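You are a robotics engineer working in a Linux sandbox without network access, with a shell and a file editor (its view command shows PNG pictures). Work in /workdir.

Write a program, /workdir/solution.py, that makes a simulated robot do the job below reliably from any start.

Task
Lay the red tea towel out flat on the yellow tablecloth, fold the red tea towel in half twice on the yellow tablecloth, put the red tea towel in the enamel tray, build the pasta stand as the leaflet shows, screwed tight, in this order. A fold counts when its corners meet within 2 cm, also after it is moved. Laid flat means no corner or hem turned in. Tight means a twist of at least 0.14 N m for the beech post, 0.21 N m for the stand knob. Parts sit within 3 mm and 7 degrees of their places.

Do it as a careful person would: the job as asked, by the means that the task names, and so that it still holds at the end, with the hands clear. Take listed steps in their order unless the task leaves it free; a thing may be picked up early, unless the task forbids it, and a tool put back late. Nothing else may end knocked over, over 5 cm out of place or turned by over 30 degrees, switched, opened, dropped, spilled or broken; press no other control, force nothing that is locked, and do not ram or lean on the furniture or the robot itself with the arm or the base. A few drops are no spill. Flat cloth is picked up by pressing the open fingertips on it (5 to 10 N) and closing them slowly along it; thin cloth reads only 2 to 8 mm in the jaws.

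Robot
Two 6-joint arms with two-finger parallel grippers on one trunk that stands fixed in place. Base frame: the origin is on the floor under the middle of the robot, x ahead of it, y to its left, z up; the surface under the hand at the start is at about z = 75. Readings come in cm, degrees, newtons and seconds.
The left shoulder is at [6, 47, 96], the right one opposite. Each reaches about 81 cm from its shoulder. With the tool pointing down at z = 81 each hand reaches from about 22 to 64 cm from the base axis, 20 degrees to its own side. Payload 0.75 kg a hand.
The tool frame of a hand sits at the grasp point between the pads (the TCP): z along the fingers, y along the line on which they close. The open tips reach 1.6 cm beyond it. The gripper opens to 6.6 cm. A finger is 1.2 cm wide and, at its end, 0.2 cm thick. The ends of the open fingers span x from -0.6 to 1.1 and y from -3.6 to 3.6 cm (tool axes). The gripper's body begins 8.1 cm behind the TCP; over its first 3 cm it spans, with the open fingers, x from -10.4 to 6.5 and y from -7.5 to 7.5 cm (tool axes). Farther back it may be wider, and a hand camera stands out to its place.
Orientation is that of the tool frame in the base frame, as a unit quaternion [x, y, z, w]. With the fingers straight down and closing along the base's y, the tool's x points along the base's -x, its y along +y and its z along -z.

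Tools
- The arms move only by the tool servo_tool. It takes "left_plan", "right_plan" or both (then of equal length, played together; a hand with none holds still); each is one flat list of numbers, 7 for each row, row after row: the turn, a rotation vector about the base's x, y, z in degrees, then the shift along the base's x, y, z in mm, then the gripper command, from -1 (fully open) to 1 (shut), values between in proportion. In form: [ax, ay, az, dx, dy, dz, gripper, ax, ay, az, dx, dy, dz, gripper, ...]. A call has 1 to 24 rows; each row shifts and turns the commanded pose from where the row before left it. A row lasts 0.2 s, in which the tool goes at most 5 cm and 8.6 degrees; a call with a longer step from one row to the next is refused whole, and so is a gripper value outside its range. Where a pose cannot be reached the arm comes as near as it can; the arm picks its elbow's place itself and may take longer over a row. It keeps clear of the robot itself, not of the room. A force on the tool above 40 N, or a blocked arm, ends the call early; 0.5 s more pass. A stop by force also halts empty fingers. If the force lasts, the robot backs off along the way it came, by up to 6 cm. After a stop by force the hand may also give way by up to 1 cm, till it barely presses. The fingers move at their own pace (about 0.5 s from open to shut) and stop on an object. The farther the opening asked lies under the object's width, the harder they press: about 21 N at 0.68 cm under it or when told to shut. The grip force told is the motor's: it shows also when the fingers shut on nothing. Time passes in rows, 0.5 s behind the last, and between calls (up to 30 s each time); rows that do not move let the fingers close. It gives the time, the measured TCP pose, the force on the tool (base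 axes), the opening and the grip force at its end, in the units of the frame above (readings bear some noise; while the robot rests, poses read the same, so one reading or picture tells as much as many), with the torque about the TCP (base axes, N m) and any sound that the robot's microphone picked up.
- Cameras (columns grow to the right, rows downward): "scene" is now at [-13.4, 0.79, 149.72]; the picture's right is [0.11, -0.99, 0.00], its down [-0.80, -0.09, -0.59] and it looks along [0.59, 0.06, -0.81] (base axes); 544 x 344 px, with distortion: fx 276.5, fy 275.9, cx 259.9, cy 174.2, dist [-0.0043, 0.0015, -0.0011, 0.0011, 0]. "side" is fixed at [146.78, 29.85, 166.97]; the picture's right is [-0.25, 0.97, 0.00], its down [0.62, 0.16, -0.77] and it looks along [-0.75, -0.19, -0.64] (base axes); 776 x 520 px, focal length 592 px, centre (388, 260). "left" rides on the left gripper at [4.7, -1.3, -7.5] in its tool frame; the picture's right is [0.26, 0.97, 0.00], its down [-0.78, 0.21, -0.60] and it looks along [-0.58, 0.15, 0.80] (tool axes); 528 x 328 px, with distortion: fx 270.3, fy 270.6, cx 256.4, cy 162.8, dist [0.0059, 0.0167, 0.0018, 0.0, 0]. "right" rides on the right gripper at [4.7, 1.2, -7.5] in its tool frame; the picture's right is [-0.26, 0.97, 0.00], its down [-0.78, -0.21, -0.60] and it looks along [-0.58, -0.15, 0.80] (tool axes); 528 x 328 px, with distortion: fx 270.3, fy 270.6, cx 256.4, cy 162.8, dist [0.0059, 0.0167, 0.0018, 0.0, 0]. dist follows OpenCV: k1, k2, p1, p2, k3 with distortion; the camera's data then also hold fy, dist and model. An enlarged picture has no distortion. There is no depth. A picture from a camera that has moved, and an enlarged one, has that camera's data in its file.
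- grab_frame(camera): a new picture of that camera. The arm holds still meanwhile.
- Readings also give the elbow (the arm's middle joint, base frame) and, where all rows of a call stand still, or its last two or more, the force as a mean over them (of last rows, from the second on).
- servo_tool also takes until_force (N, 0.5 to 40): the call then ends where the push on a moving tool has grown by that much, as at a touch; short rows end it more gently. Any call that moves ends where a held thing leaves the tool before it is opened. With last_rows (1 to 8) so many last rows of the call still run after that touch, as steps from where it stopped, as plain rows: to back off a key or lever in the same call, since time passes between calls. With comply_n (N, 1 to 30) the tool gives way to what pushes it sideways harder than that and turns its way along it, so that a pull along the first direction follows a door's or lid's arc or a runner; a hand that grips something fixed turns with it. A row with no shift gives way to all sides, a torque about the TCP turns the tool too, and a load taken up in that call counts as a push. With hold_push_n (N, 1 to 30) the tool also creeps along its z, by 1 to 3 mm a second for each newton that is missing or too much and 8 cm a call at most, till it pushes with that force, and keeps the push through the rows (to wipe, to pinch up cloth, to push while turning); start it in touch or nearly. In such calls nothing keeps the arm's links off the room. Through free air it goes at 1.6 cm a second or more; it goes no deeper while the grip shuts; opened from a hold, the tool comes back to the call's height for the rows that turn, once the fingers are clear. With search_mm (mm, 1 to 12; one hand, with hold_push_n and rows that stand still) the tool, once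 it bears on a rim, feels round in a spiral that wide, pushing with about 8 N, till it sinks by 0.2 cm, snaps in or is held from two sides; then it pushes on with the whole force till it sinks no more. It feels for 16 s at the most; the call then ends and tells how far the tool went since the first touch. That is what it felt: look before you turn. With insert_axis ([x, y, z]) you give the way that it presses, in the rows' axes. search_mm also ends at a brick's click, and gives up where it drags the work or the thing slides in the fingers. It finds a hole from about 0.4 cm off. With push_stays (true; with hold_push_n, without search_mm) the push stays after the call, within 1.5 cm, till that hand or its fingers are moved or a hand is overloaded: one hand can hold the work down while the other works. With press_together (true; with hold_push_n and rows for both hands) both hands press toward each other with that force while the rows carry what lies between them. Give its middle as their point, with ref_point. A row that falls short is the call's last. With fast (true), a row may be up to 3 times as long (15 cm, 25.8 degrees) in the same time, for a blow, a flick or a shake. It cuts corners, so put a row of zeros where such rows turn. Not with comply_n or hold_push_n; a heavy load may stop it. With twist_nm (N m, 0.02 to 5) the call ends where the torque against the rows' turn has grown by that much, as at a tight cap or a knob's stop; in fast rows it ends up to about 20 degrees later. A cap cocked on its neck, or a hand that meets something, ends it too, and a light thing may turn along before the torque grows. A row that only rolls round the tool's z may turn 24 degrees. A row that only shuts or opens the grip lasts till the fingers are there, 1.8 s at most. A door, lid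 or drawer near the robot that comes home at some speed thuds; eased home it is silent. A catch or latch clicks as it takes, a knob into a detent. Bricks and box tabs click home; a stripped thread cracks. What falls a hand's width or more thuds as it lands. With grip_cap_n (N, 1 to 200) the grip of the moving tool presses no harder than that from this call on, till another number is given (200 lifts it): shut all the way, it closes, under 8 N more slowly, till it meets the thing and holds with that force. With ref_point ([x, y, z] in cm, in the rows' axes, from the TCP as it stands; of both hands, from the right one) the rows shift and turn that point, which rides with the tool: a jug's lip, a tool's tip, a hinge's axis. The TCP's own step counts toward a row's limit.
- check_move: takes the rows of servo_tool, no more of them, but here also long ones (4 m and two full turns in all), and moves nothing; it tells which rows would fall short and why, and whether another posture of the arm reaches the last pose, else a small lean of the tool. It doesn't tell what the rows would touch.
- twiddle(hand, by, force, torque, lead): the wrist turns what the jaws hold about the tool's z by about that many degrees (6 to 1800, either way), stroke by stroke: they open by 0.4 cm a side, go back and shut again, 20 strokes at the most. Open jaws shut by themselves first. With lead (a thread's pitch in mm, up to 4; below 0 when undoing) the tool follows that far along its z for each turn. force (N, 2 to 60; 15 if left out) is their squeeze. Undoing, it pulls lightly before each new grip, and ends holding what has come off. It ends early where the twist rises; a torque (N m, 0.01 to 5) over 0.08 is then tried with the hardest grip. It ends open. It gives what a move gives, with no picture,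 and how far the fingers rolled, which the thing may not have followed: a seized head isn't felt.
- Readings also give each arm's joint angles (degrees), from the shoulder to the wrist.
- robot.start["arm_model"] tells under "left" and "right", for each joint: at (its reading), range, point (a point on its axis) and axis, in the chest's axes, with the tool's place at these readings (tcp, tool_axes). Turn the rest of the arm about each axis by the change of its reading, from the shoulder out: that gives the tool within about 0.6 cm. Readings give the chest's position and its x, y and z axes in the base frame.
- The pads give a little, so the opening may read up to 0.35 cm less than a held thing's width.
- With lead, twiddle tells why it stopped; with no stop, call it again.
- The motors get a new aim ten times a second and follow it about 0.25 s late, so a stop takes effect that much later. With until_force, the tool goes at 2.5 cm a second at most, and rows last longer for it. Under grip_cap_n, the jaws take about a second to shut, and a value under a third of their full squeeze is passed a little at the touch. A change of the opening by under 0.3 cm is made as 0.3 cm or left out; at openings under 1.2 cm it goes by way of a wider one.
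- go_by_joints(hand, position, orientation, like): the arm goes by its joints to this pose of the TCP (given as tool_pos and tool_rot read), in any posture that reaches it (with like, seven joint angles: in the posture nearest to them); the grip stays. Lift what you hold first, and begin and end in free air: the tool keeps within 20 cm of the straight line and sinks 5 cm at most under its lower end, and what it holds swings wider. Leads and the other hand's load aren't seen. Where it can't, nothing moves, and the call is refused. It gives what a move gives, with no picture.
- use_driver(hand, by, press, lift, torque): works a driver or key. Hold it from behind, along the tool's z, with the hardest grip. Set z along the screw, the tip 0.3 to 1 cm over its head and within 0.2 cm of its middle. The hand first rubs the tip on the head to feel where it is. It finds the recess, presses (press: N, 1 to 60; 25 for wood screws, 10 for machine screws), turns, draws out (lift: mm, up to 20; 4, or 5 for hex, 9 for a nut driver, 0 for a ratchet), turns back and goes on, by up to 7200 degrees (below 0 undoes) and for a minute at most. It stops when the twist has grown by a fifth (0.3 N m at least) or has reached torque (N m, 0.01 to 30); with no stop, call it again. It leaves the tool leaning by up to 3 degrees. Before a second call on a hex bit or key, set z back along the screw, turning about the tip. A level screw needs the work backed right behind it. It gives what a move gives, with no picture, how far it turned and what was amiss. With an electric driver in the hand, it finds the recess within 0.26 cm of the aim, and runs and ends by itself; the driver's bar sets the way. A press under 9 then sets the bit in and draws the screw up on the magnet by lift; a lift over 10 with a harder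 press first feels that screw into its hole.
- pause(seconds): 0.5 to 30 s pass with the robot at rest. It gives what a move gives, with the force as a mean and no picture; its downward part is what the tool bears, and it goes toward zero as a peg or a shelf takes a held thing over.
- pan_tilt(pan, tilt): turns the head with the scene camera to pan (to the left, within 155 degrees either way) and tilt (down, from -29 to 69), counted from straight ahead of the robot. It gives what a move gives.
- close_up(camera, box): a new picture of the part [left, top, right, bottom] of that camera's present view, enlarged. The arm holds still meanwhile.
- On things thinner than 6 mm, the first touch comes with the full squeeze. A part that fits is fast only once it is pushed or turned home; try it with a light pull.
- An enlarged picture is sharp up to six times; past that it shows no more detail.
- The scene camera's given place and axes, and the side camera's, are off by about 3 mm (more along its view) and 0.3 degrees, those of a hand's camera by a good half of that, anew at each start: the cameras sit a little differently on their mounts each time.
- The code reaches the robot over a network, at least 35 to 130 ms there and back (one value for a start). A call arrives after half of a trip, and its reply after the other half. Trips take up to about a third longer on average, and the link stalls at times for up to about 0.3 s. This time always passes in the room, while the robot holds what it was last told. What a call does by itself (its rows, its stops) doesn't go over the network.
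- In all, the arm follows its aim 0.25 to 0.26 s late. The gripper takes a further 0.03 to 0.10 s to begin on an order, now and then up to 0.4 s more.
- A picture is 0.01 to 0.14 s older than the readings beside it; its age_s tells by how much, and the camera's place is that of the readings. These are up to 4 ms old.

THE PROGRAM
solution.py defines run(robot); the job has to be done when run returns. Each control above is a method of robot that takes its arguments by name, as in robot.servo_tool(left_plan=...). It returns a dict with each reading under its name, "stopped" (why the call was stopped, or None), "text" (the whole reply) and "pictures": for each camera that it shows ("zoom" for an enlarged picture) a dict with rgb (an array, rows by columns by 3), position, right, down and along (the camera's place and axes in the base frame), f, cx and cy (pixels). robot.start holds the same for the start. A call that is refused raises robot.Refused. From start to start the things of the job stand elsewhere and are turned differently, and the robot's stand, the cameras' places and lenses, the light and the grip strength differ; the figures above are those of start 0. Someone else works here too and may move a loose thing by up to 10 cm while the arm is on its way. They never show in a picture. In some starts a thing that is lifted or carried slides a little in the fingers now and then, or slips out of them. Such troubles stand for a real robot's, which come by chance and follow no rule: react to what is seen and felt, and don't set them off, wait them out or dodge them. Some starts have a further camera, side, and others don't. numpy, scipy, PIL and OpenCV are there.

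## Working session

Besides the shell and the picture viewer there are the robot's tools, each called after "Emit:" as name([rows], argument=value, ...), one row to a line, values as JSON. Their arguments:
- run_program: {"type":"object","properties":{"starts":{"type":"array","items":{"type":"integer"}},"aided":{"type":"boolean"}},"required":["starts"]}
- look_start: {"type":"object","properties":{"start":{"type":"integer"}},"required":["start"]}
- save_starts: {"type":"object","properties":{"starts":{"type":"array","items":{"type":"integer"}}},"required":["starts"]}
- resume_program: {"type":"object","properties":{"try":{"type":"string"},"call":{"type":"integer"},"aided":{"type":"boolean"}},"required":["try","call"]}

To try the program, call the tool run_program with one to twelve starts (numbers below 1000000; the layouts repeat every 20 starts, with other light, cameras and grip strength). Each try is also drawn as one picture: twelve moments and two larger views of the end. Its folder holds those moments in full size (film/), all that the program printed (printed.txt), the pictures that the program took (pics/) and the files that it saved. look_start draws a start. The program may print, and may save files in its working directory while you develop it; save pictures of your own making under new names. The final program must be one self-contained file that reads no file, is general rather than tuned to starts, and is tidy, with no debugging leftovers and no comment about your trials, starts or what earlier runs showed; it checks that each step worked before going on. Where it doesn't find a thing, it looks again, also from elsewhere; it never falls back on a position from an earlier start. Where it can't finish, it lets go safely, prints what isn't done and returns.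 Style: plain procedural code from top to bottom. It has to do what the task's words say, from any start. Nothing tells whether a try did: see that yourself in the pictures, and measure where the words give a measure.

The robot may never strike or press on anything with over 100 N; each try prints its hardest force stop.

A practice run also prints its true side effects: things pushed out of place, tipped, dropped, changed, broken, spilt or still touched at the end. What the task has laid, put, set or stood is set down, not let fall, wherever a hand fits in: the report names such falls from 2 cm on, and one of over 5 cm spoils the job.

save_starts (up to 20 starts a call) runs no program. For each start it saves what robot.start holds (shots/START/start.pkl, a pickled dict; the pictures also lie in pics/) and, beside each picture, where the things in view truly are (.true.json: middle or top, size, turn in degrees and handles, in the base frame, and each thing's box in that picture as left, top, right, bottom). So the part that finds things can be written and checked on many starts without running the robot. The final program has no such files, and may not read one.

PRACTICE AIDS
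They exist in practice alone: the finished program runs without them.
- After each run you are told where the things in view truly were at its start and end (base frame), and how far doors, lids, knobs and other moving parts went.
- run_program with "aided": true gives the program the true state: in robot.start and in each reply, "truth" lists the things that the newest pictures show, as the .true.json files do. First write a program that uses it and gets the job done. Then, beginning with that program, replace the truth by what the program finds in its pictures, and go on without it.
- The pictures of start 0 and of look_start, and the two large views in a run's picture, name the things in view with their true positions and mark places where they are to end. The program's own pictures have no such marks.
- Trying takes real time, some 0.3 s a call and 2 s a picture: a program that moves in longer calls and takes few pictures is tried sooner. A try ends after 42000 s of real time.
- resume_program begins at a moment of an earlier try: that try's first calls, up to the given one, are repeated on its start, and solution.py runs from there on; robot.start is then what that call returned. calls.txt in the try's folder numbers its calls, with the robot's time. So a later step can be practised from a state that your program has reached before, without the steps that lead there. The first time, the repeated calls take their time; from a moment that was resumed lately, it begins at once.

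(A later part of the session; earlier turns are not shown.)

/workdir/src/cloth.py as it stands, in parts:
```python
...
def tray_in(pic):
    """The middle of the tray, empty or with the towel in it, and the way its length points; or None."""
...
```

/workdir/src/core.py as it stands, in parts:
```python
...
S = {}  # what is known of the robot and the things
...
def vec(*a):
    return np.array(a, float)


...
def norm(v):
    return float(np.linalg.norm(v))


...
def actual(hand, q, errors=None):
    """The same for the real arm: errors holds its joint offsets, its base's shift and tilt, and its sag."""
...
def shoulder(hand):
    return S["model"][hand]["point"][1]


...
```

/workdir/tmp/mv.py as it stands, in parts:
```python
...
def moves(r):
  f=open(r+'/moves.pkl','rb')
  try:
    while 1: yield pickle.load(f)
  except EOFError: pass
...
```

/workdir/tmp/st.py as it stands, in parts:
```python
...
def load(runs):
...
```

View /workdir/tmp/m.png

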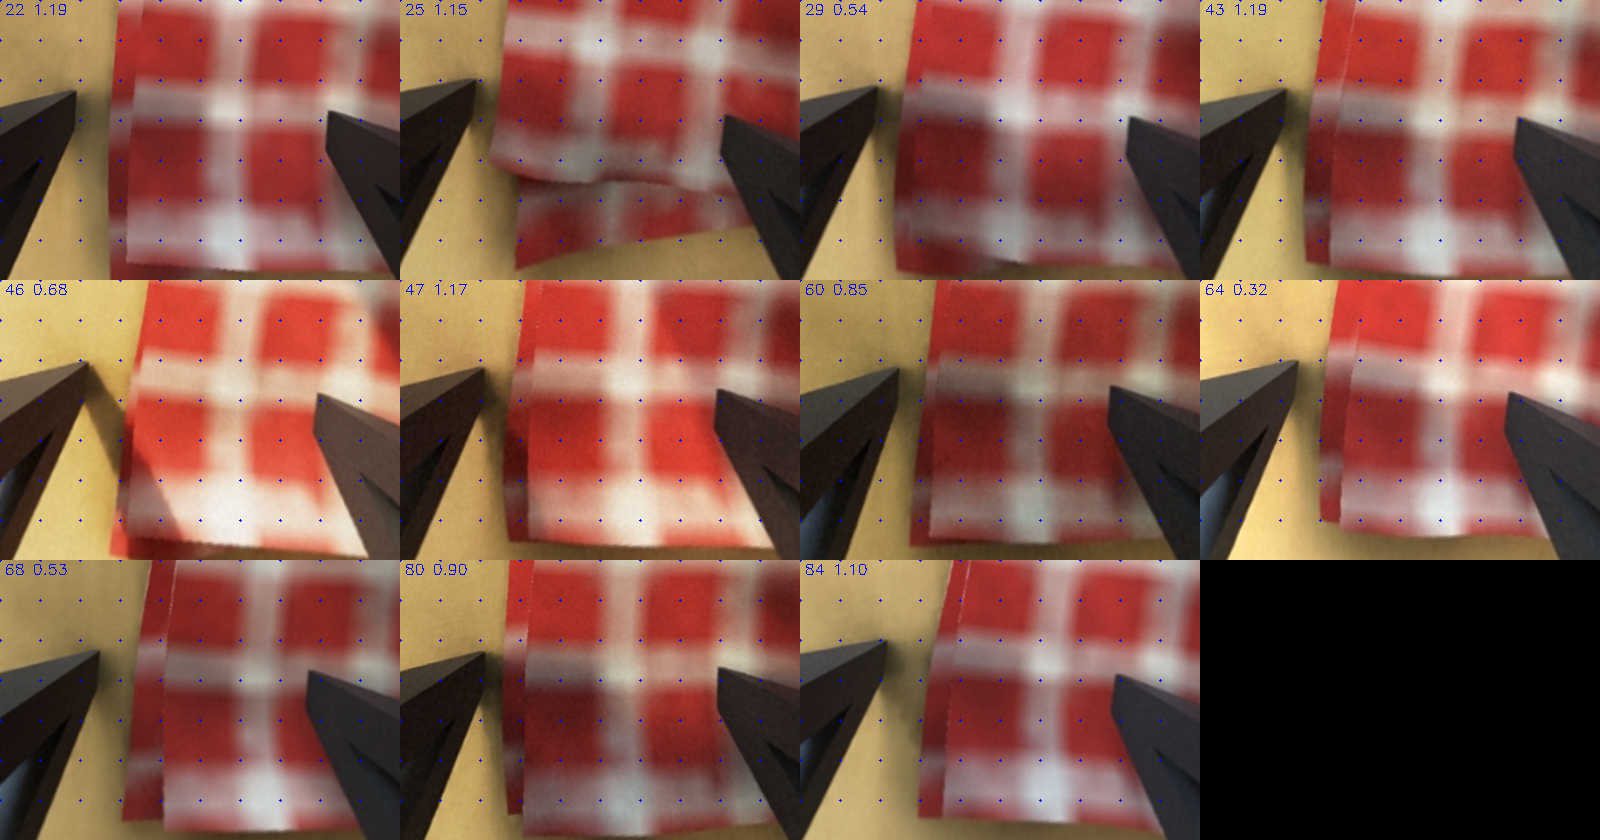

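```bash
cd /workdir
sed -n '/checkpoint flat/,$p' runs/147_start81/log.txt | grep -v 'bear\|vacated' | cut -c1-190 | tail -14; echo; grep -v 'bear\|vacated' runs/147_start80/log.txt | cut -c1-190 | tail -7;  echo; grep -v 'bear\|vacated' runs/147_start47/log.txt | cut -c1-190 | tail -14; sed -n '/#102 /,/#147 /p' runs/147_start47/log.txt | grep -v 'bear\|vacated' | cut -c1-170
```

```text
[251#142 399]     stroked left [25.3 29.3 74.7] t-0.20 o0.0 F[ 3.3 -2.4  0.1] right [ 26.5 -12.5  92.3] t-0.30 o4.95 F[ 4.3  5.  -0.2]
[255#145 404] seen 21.1 18.9 70.0 | 53.8 13.4 75.1 | 56.4 41.0 75.1 | 20.8 46.0 72.4 | open 0.93 top 75.7 seen (21.0 17.1) (52.4 12.4) (55.0 39.7) (21.0 44.6)
[255#145 404] out -5.47 [40.66 11.6  75.  ] 0.53 64.96
[255#145 404] slide -0.53 5.29 37.35 28.45 25.46 27.12
[265#150 419]     stroked left [27.1 26.2 74.8] t-0.07 o0.0 F[ 6.9 -2.3  8. ] right [ 26.5 -12.5  92.3] t-0.30 o4.95 F[ 2.2  5.  -0.1]
[266#151 422]     stroked left [25.7 26.6 74.8] t-0.45 o0.0 F[ 3.8 -3.6  1. ] right [ 26.5 -12.5  92.3] t-0.30 o4.95 F[ 3.7  5.6 -1.1]
[270#154 427] seen 21.9 15.8 58.6 | 42.9 12.6 75.1 | 44.0 40.1 75.1 | 21.0 42.8 59.5 | open 0.63 top 75.7 seen (21.2 11.8) (41.5 11.2) (42.5 38.8) (21.0 39.8)
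[270#154 427] out -2.22 [40.31 11.6  75.  ] 0.5 57.56
[270#154 427] planned [41.92 12.95 42.92 35.23]
[274#156 430] AGAIN the right arm does not reach [40.0, 12.0, 77.0]
[278#158 434] seen 21.9 15.8 58.6 | 42.9 12.6 75.1 | 44.0 40.1 75.1 | 21.0 42.8 59.5 | open 0.63 top 75.7 seen (21.2 11.8) (41.6 11.2) (42.5 38.8) (21.0 39.8)
[278#158 434] sides [20.39 27.59 21.58 27.99] 1.01 0.54
[278#158 434] FAILED the towel does not lie evenly
[278#158 434] checkpoint failed

[488#277 830]    ERR now W2.3 01:0.3(-0.2,0.0,-0.2) 03:1.6(-0.7,-0.7,-1.2) 02:1.3(1.3,0.0,-0.3)
[488#277 830] AGAIN the towel does not lie evenly
[488#278 831] seen 26.8 31.9 75.1 | 27.0 31.9 75.3 | 25.5 31.9 75.4 | 27.5 32.5 76.3 | open 0.27 top 77.6 seen (29.5 12.9) (39.1 13.4) (39.8 32.2) (25.1 32.5)
[488#278 831] sides [ 9.53 18.73 14.75 20.03] 1.11 0.98
[488#278 831]    ERR now W2.3 01:0.3(-0.2,0.0,-0.2) 03:1.6(-0.7,-0.7,-1.2) 02:1.3(1.3,0.0,-0.3)
[488#278 831] FAILED the towel does not lie evenly
[488#278 831] checkpoint failed

[625#355 1043] rim [0.04, 0.035, 0.041]
[625#355 1043] tray (array([54.48, 25.98, 75.  ]), np.float64(91.14576721191406))
[625#355 1043] checkpoint lined
[625#356 1044] seen 26.9 32.5 75.1 | 28.8 32.9 75.3 | 25.3 31.9 75.8 | 43.8 27.1 75.1 | open 0.29 top 78.9 seen (25.7 13.3) (39.4 14.0) (41.0 31.4) (25.7 32.3)
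[625#357 1045] rim [0.04, 0.035, 0.04]
[629#359 1048] rim [0.04, 0.018, 0.019]
[629#359 1048] tray None
[629#359 1048] AGAIN the tray is not to be seen
[633#361 1051] seen 26.9 32.5 75.1 | 28.8 32.9 75.3 | 25.3 31.9 75.8 | 43.8 27.1 75.1 | open 0.29 top 78.9 seen (25.7 13.2) (39.3 13.9) (41.0 31.4) (25.6 32.2)
[633#362 1052] rim [0.04, 0.036, 0.039]
[638#364 1055] rim [0.04, 0.018, 0.02]
[638#364 1055] tray None
[638#364 1055] FAILED the tray is not to be seen
[638#364 1055] checkpoint failed
[185#102 280] seen 25.4 12.1 75.3 | 63.5 12.2 75.1 | 58.0 37.6 75.3 | 24.9 39.6 75.1 | open 0.99 top 77.3 seen (26.0 11.9) (63.8 11.7) (57.1 37.6) (25.3 39.6)
[185#102 280] flat? [0.2  1.28 6.16 0.29] 1.05 0.91
[185#102 280] AGAIN the towel does not lie flat
[185#103 280] seen 25.4 12.1 75.3 | 63.5 12.2 75.1 | 58.0 37.6 75.3 | 24.9 39.6 75.1 | open 0.99 top 77.3 seen (26.1 11.9) (63.9 11.7) (57.1 37.6) (25.3 39.6)
[185#103 280] flat? [0.26 1.19 6.1  0.29] 1.11 0.91
[185#104 281] seen 25.4 12.1 75.3 | 63.5 12.2 75.1 | 58.0 37.6 75.3 | 24.9 39.6 75.1 | open 0.99 top 77.3 seen (26.2 11.9) (63.8 11.7) (57.7 37.3) (25.3 39.7)
[193#109 290]     stroked left [28.2 15.1 75. ] t-0.04 o0.0 F[ 2.9 -5.9  4.7] right [ 26.3 -12.2  91.8] t-0.85 o4.97 F[ 3.2  6.3 -1.1]
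[194#110 292]     stroked left [28.4 15.8 75.3] t0.01 o0.0 F[ 3.  -3.8 -2.7] right [ 26.3 -12.2  91.8] t-0.85 o4.97 F[ 2.9  5.7 -1.3]
[199#113 297] seen 25.6 12.3 75.3 | 63.5 12.2 75.1 | 58.0 37.6 75.3 | 24.9 39.6 75.1 | open 0.97 top 77.3 seen (26.3 12.0) (63.8 11.8) (57.1 37.6) (25.1 39.6)
[207#118 306]     stroked left [28.3 15.1 75. ] t-0.16 o0.0 F[ 2.1 -7.1  4.5] right [ 26.3 -12.2  91.8] t-0.85 o4.97 F[ 2.4  5.9 -0.7]
[208#119 307]     stroked left [28.4 15.8 75.3] t0.08 o0.0 F[ 3.5 -4.2 -3.5] right [ 26.3 -12.2  91.8] t-0.85 o4.97 F[ 3.   5.1 -1.5]
[212#122 312] seen 25.7 12.3 75.3 | 63.4 12.1 75.1 | 58.0 37.6 75.3 | 24.9 39.6 75.1 | open 0.98 top 77.3 seen (26.4 12.1) (64.0 11.6) (57.8 37.3) (25.1 39.6)
[220#127 321]     stroked left [28.5 15.  75. ] t-0.26 o0.0 F[ 2.5 -5.4  2.5] right [ 26.3 -12.2  91.8] t-0.85 o4.97 F[ 3.5  5.8 -0.3]
[222#128 323]     stroked left [28.4 15.5 75.3] t0.09 o0.0 F[ 3.2 -3.  -4. ] right [ 26.3 -12.2  91.8] t-0.85 o4.97 F[ 4.1  5.8 -0.5]
[226#131 327] seen 25.7 12.2 75.3 | 63.4 12.1 75.1 | 58.0 37.6 75.3 | 24.9 39.6 75.1 | open 0.97 top 77.3 seen (26.4 12.1) (64.0 11.6) (57.8 37.3) (25.1 39.7)
[234#136 336]     stroked left [28.5 14.8 75. ] t-0.07 o0.0 F[ 2.  -5.9  6. ] right [ 26.3 -12.2  91.8] t-0.85 o4.97 F[ 3.   5.4 -0.8]
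[236#137 338]     stroked left [28.3 15.7 75.1] t-0.04 o0.0 F[ 2.8 -4.2 -0.9] right [ 26.3 -12.2  91.8] t-0.85 o4.97 F[ 2.4  6.6 -0.6]
[240#140 343] seen 25.7 12.4 75.3 | 63.3 11.9 75.1 | 58.0 37.6 75.3 | 24.9 39.6 75.1 | open 0.98 top 77.3 seen (26.4 12.3) (63.8 11.6) (58.7 37.0) (25.1 39.7)
[248#145 351]     stroked left [28.5 14.8 75. ] t-0.04 o0.0 F[ 3.3 -5.4  2.5] right [ 26.3 -12.2  91.8] t-0.85 o4.97 F[ 3.9  5.1 -1.8]
[250#146 354]     stroked left [28.4 15.6 75.3] t0.22 o0.0 F[ 1.3 -3.8  0.8] right [ 26.3 -12.2  91.8] t-0.85 o4.97 F[ 3.2  4.8 -2.2]
[250#147 355] AGAIN the towel is not where both hands reach it
```

```bash
cd /workdir && grep -n "^def " src/vision.py src/parts.py | cut -c1-130; sed -n '/^def look/,/^def /p' src/vision.py; sed -n '/^def top_view/,/^def /p' src/vision.py; cat tmp/ed.py
```

```text
src/vision.py:5:def prepared(picture):
src/vision.py:13:def project(pic, points):
src/vision.py:26:def rays(pic, pixels):
src/vision.py:34:def on_level(pic, pixels, z):
src/vision.py:40:def sample(image, pixels):
src/vision.py:47:def inside(pic, pixels, margin=0):
src/vision.py:53:def across(axis):
src/vision.py:59:def drum(a, b, radius, rims=(1, 1), sides=True):
src/vision.py:71:def ring(centre, axis, radius):
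src/vision.py:75:def octagon(radius, low, high):
src/vision.py:84:def block(corners):
src/vision.py:90:def placed(shapes, p, R):
src/vision.py:104:def hidden(points, eye, shapes):
src/vision.py:119:def edges(pic, shapes, covers=(), spacing=5):
src/vision.py:152:def slopes(pic, blur=1.2):
src/vision.py:162:def edge_strength(pic, pixels, normals, blur=1.2):
src/vision.py:172:def best_shift(pic, pixels, normals, reach):
src/vision.py:183:def fit(pics, shapes, p, R, loose, reach, covers=(), frame=LEVEL):
src/vision.py:234:def finger_edges(opening):
src/vision.py:244:def finger_bodies(opening):
src/vision.py:254:def box_corners(xs, ys, zs):
src/vision.py:258:def hand_bodies(hand):
src/vision.py:269:def mount_cameras(start):
src/vision.py:280:def check_mount(hand, pic):
src/vision.py:290:def aimed(camera, picture):
src/vision.py:303:def mounted(pic):
src/vision.py:311:def other(hand):
src/vision.py:315:def whole_view(camera):
src/vision.py:323:def look(camera, points=None, margin=1.0):
src/vision.py:339:def point_head(pan, tilt):
src/vision.py:344:def viewpoint(hand, target, yaw, lean, distance, slant=22):
src/vision.py:352:def park(*hands, height=TABLE + 20):
src/parts.py:5:def stack(*pieces):
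src/parts.py:30:def lying(yaw):
src/parts.py:35:def extent(kind, p, R):
src/parts.py:40:def top_view(pic, z, cell, area):
src/parts.py:48:def seen_area(pic, z):
src/parts.py:53:def candidates(pic, kind, count):
src/parts.py:87:def overlap(kind, a, b):
src/parts.py:94:def colour(pic, kind, p, R):
src/parts.py:101:def right_colour(pic, kind, p, R):
src/parts.py:113:def refine(pics, kind, p, R, reach=0.5, sink=0.0, covers=()):
src/parts.py:119:def search(pics, kind, count=1, taken=()):
src/parts.py:136:def shapes_of(name):
src/parts.py:141:def known_shapes(but=None):
src/parts.py:145:def kind_of(name):
src/parts.py:151:def sight(pic, reach):
src/parts.py:164:def solve_errors(hand):
src/parts.py:184:def calibrate(hand, views):
src/parts.py:206:def table_views():
src/parts.py:211:def survey():
def look(camera, points=None, margin=1.0):
    """A new picture; with points, enlarged to show them and margin cm round them."""
    if points is not None:
        view, points = whole_view(camera), np.atleast_2d(points)
        pixels = project(view, points)
        room = margin * view["f"] / norm(points.mean(0) - view["eye"])
        low, high = np.maximum(pixels.min(0) - room, 0), np.minimum(pixels.max(0) + room, view["size"])
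        share = max(((high - low) / view["size"]).max(), 1 / 6)
        if share < 0.85:
            size = share * view["size"]
            corner = np.clip((low + high - size) / 2, 0, view["size"] - size)
            box = [int(v) for v in np.r_[corner, corner + size].round()]
            return aimed(camera, call("close_up", camera=camera, box=box)["pictures"]["zoom"])
    return aimed(camera, call("grab_frame", camera=camera)["pictures"][camera])


def point_head(pan, tilt):
import re
class F:
    def __init__(s,p): s.p='/workdir/src/'+p+'.py'; s.s=open(s.p).read()
    def __enter__(s): return s
    def __exit__(s,t,*a):
        if t is None: open(s.p,'w').write(s.s)
    def rep(s,a,b):
        assert s.s.count(a)==1,(a,s.s.count(a)); s.s=s.s.replace(a,b)
    def fn(s,name,new):
        m=re.search(r'^def '+name+r'\(.*?(?=\n\n\n|\n?\Z)',s.s,re.S|re.M)
        s.s=s.s[:m.start()]+new.strip('\n')+s.s[m.end():] if new.strip() else s.s[:m.start()]+s.s[m.end()+3:]
```

```bash
cd /workdir && cat > tmp/q1.py <<'E'
import pickle,glob,numpy as np,cv2,json
ns={};exec(''.join(open(f'src/{n}.py').read() for n in('core','vision','parts','cloth','towel')),ns);globals().update(ns);ns['log']=print
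np.set_printoptions(precision=2,suppress=True)
S.update(pickle.load(open('runs/147_start81/cp_failed.pkl','rb')))
f=open('runs/147_start81/moves.pkl','rb');M=[]
while True:
    try: M.append(pickle.load(f))
    except EOFError: break
for m in M[-2:]: print(m[0],m[2]['right'][-1],m[3]['right'][0])
print(S['errors']['right'])
ims=[]
for r in('147_start47','147_start64'):
  fs=sorted(glob.glob(f'runs/{r}/pic_*scene.pkl'))
  for f in (fs[4],fs[-2]):
    p=pickle.load(open(f,'rb'));ims.append(cv2.resize(p['rgb'][...,::-1].astype(np.uint8),(700,440)));print(f,tray_in(p))
cv2.imwrite('tmp/m.png',np.vstack([np.hstack(ims[:2]),np.hstack(ims[2:])]))
for k in range(10):
    for f in glob.glob(f'shots/{k}/pics/*scene.true.json'):
        t=json.load(open(f));t=t['things'] if isinstance(t,dict) else t
        print(k,[(o['name'],o.get('size')) for o in t if 'tray' in o['name'] or 'towel' in o['name']])
E
python3 tmp/q1.py
```

```text
Traceback (most recent call last):
  File "/workdir/tmp/q1.py", line 9, in <module>
    for m in M[-2:]: print(m[0],m[2]['right'][-1],m[3]['right'][0])
                                ~~~~^^^^^^^^^
KeyError: 'right'
```

View /workdir/tmp/m.png

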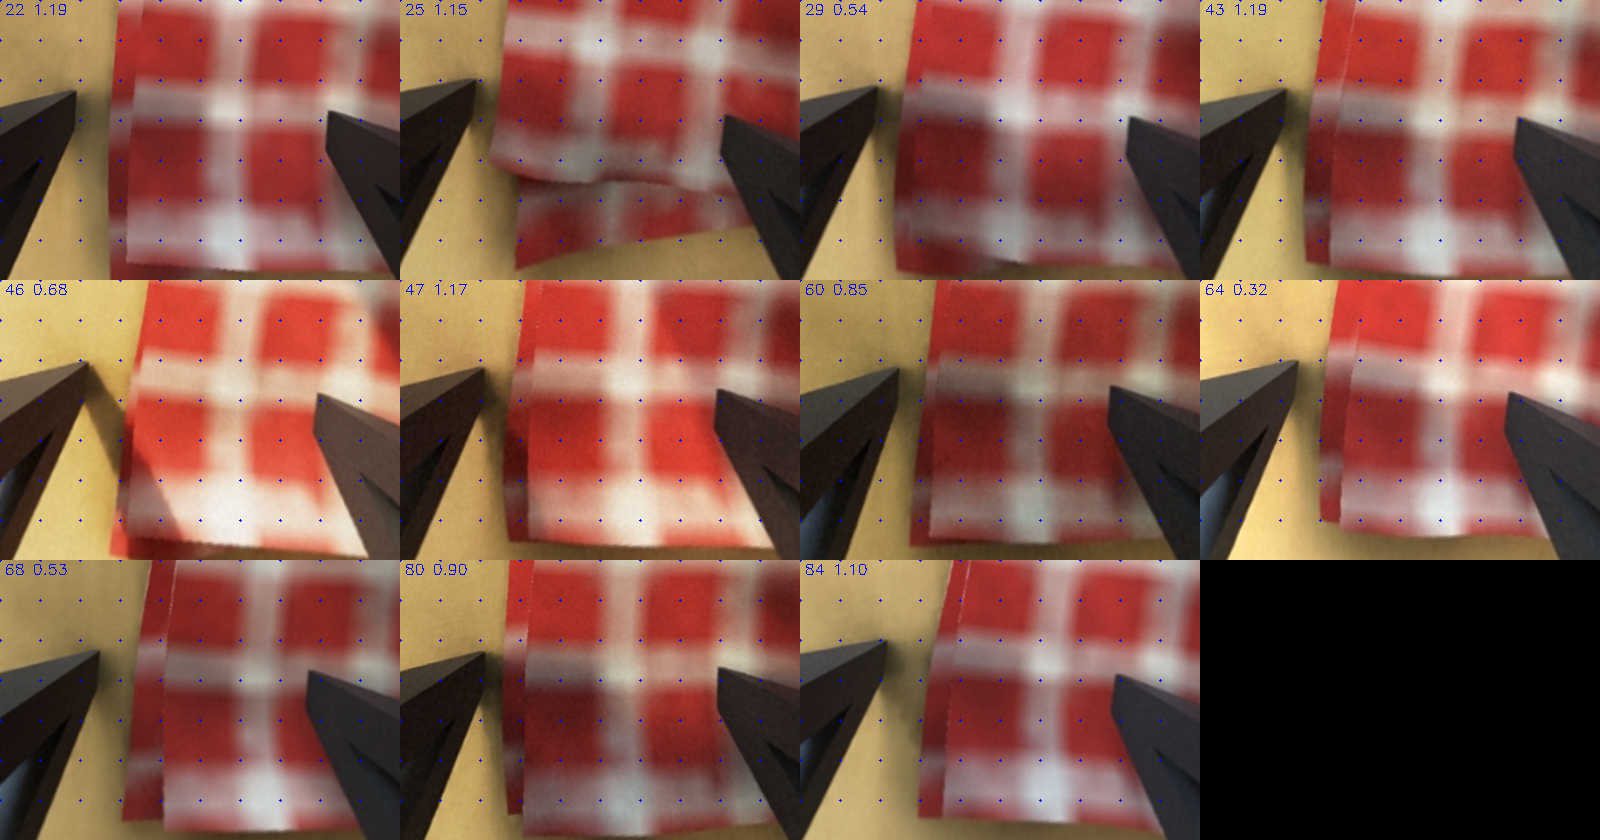

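```bash
cd /workdir && sed -i "s/for m in M\[-2:\]: print/for m in [m for m in M if 'right' in m[2]][-3:]: print/" tmp/q1.py && rm tmp/m.png && python3 tmp/q1.py
```

```text
155 [ 53.02  64.25  38.29  28.76  51.47 -47.67] [ 53.05  64.59  40.4   29.47  50.8  -48.45]
157 [ 58.56  14.62  95.8    0.72  72.7  -10.88] [ 58.69  14.17  93.05   0.18  74.64 -11.2 ]
162 [-15.97 -15.69 108.85   1.08  90.15  -0.45] [-14.76 -15.91 107.85   0.56  90.59   0.54]
[ 0.07  0.16 -0.35 -0.79 -3.21 -0.51 -1.7  -0.55  0.1  -0.25  0.22  0.05
  0.01 -0.12]
rim [0.04, 0.005]
runs/147_start47/pic_0008_scene.pkl None
rim [0.04, 0.036, 0.039]
runs/147_start47/pic_0362_scene.pkl None
rim [0.04]
runs/147_start64/pic_0008_scene.pkl None
rim [0.04, 0.145]
runs/147_start64/pic_0317_scene.pkl (array([53.01, 26.59, 75.  ]), np.float64(92.20259857177734))
0 [('red tea towel', None), ('towel tray', [18.9, 24.4])]
1 [('red tea towel', None), ('towel tray', [18.9, 24.4])]
2 [('red tea towel', None), ('towel tray', [18.9, 24.4])]
3 [('red tea towel', None), ('towel tray', [18.9, 24.4])]
4 [('red tea towel', None), ('towel tray', [18.9, 24.4])]
5 [('red tea towel', None), ('towel tray', [18.9, 24.4])]
6 [('red tea towel', None), ('towel tray', [18.9, 24.4])]
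7 [('red tea towel', None), ('towel tray', [18.9, 24.4])]
8 [('red tea towel', None), ('towel tray', [18.9, 24.4])]
9 [('red tea towel', None), ('towel tray', [18.9, 24.4])]
```

View /workdir/tmp/m.png

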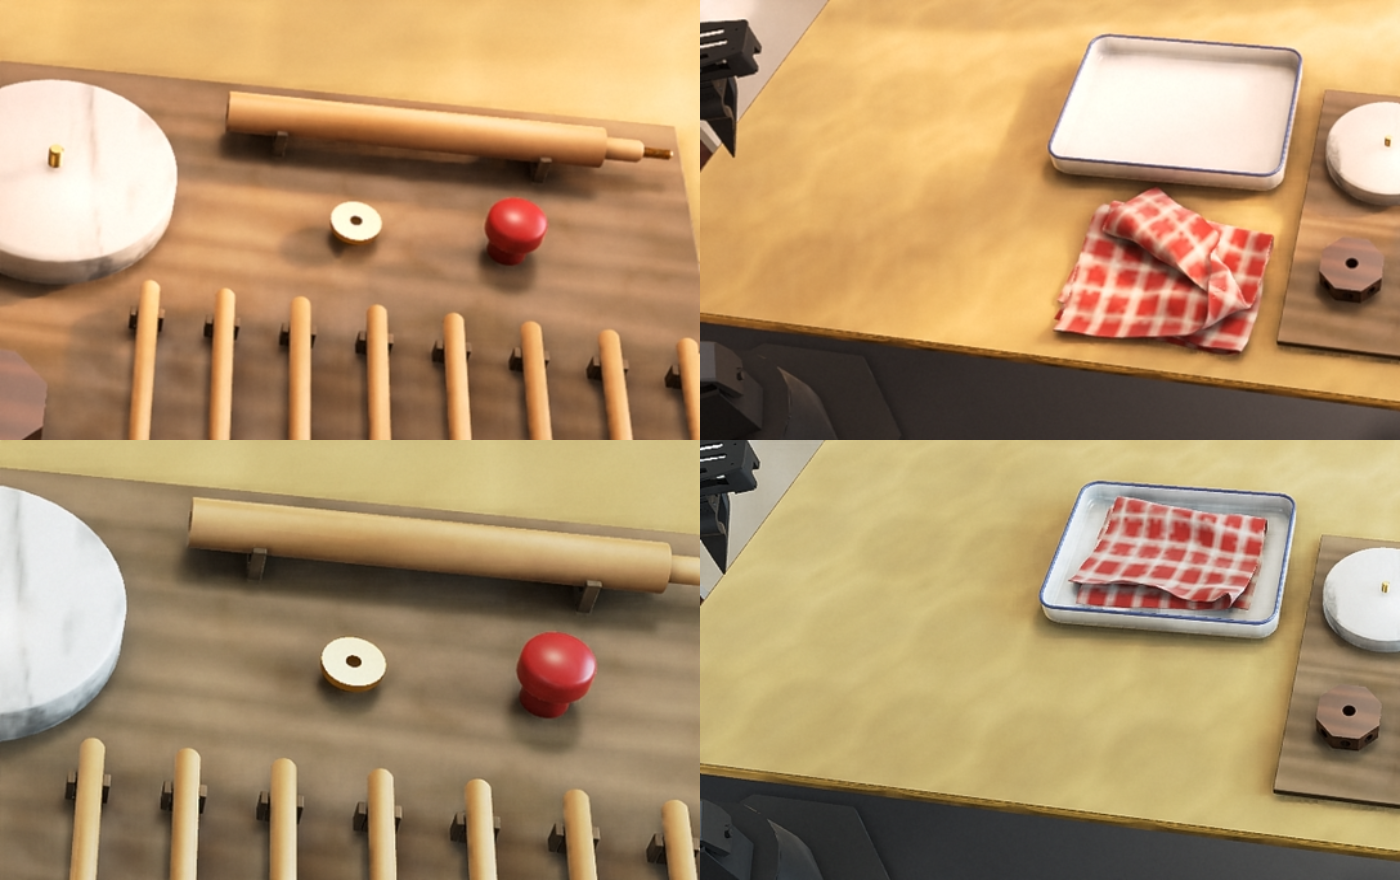

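```bash
cd /workdir && cat > tmp/q2.py <<'E'
import pickle,glob,numpy as np,cv2,json
ns={};exec(''.join(open(f'src/{n}.py').read() for n in('core','vision','parts','cloth','towel')),ns);globals().update(ns);ns['log']=print
np.set_printoptions(precision=2,suppress=True,linewidth=200)
for f in sorted(glob.glob('runs/14[67]*/cp_flat.pkl')):
    S.update(pickle.load(open(f,'rb')))
    q=vec(53,75,15,29,51,-48);r=[]
    for e in (11,20,30,40):
        q[2]=e;q[1]=80-e/2;p,R,_=actual('right',q);r.append(norm(p-20*R[:,2]-shoulder('right')))
    print(f[5:16],shoulder('right'),S['errors']['right'][6:9],S['errors']['left'][6:9],np.array(r),round(S['edge'],1),round(S['board'],1))
E
python3 tmp/q2.py; grep -n "REACH" src/{core,vision,parts,towel,stand}.py | cut -c1-200
```

```text
146_start0/ [  6.   -47.    96.02] [0.05 0.26 0.01] [ 0.69  0.05 -0.1 ] [60.79 60.62 59.99 58.9 ] 22.5 11.7
146_start2/ [  5.98 -47.02  96.  ] [-0.6   1.13 -0.36] [-0.66  0.59  0.04] [61.1  60.92 60.29 59.2 ] 22.1 11.9
146_start5/ [  5.98 -46.99  96.01] [ 0.07  0.65 -0.27] [ 0.01  0.25 -0.1 ] [61.11 60.92 60.28 59.19] 22.7 11.5
146_start6/ [  6.   -46.99  96.  ] [ 0.15  0.35 -0.11] [ 0.36 -0.13 -0.02] [60.94 60.76 60.12 59.03] 22.7 6.5
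146_start7/ [  5.99 -46.98  96.  ] [-0.84 -0.5  -0.1 ] [-1.14 -0.39  0.76] [59.66 59.49 58.87 57.79] 22.1 10.9
146_start8/ [  5.99 -47.02  95.98] [-0.52 -0.38  0.27] [-0.33 -0.1  -0.49] [59.98 59.82 59.21 58.14] 22.1 11.3
147_start22 [  5.99 -47.01  95.99] [-0.22  0.67 -0.01] [-0.6   0.2  -0.38] [60.98 60.82 60.2  59.13] 22.1 11.5
147_start25 [  6.   -47.02  96.  ] [-0.85  1.46 -0.49] [-1.03  0.9  -0.31] [61.22 61.02 60.37 59.27] 21.5 12.1
147_start29 [  6.01 -47.    96.  ] [ 0.5   0.07 -0.19] [-0.85 -0.44 -0.29] [60.89 60.72 60.08 58.99] 21.9 11.5
147_start43 [  6.01 -46.99  95.99] [ 0.    0.14 -0.22] [ 1.08  0.69 -0.05] [60.66 60.48 59.85 58.76] 22.1 11.5
147_start46 [  5.98 -47.    96.01] [-0.47  0.85 -0.3 ] [-0.42  0.09  0.02] [60.96 60.76 60.11 59.  ] 21.9 6.9
147_start47 [  6.01 -47.02  96.01] [-0.18 -0.16  0.08] [ 0.14 -0.22 -0.24] [60.34 60.18 59.57 58.5 ] 22.9 11.3
147_start60 [  6.   -46.99  96.  ] [ 0.02  0.05 -0.08] [ 0.04 -0.32 -0.44] [60.61 60.43 59.81 58.73] 21.9 11.5
147_start64 [  5.98 -47.    96.  ] [ 0.26  0.15 -0.18] [ 0.13 -0.18 -0.33] [60.83 60.66 60.03 58.96] 21.9 11.5
147_start68 [  5.99 -47.01  95.99] [-0.46  0.21 -0.27] [ 0.07  0.22 -0.22] [60.44 60.27 59.64 58.56] 22.5 11.5
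147_start80 [  6.02 -46.99  95.99] [-0.36  0.21 -0.22] [ 0.27 -0.2  -0.33] [60.5  60.32 59.69 58.6 ] 22.3 11.5
147_start81 [  6.   -46.99  96.01] [-1.7  -0.55  0.1 ] [-0.7  -0.6  -0.59] [59.13 58.97 58.35 57.28] 21.9 10.7
147_start84 [  6.   -47.    96.01] [-0.02  0.3  -0.06] [ 0.37 -0.11 -0.07] [60.79 60.63 60.01 58.94] 22.1 11.5
src/core.py:17:REACH = 59.5  # from the shoulder to the wrist
src/core.py:318:    room = np.sqrt((REACH - spare) ** 2 - arm[2] ** 2)
src/towel.py:25:        if norm(point - R @ (FINGERTIP + 20 * UP) - shoulder(hand)) < REACH - np.clip(1.7 - height / 12, 1, 1.5):
src/towel.py:428:        goal[0] = min(centre[0] + np.sqrt(max((REACH - 2.3) ** 2 - (goal[1] - centre[1]) ** 2, 0)), S["edge"] + 0.7 * length)
src/towel.py:435:        elif apart(corners[1], centre) > REACH - 1.3 or corners[1, 1] < S["board"]:
src/towel.py:528:        if apart(pair[0], shoulder("right")) < REACH + 10.8:
src/stand.py:117:        if norm(point - axes @ (grip_point + 20 * UP) - shoulder(hand)) < REACH - spare:
```

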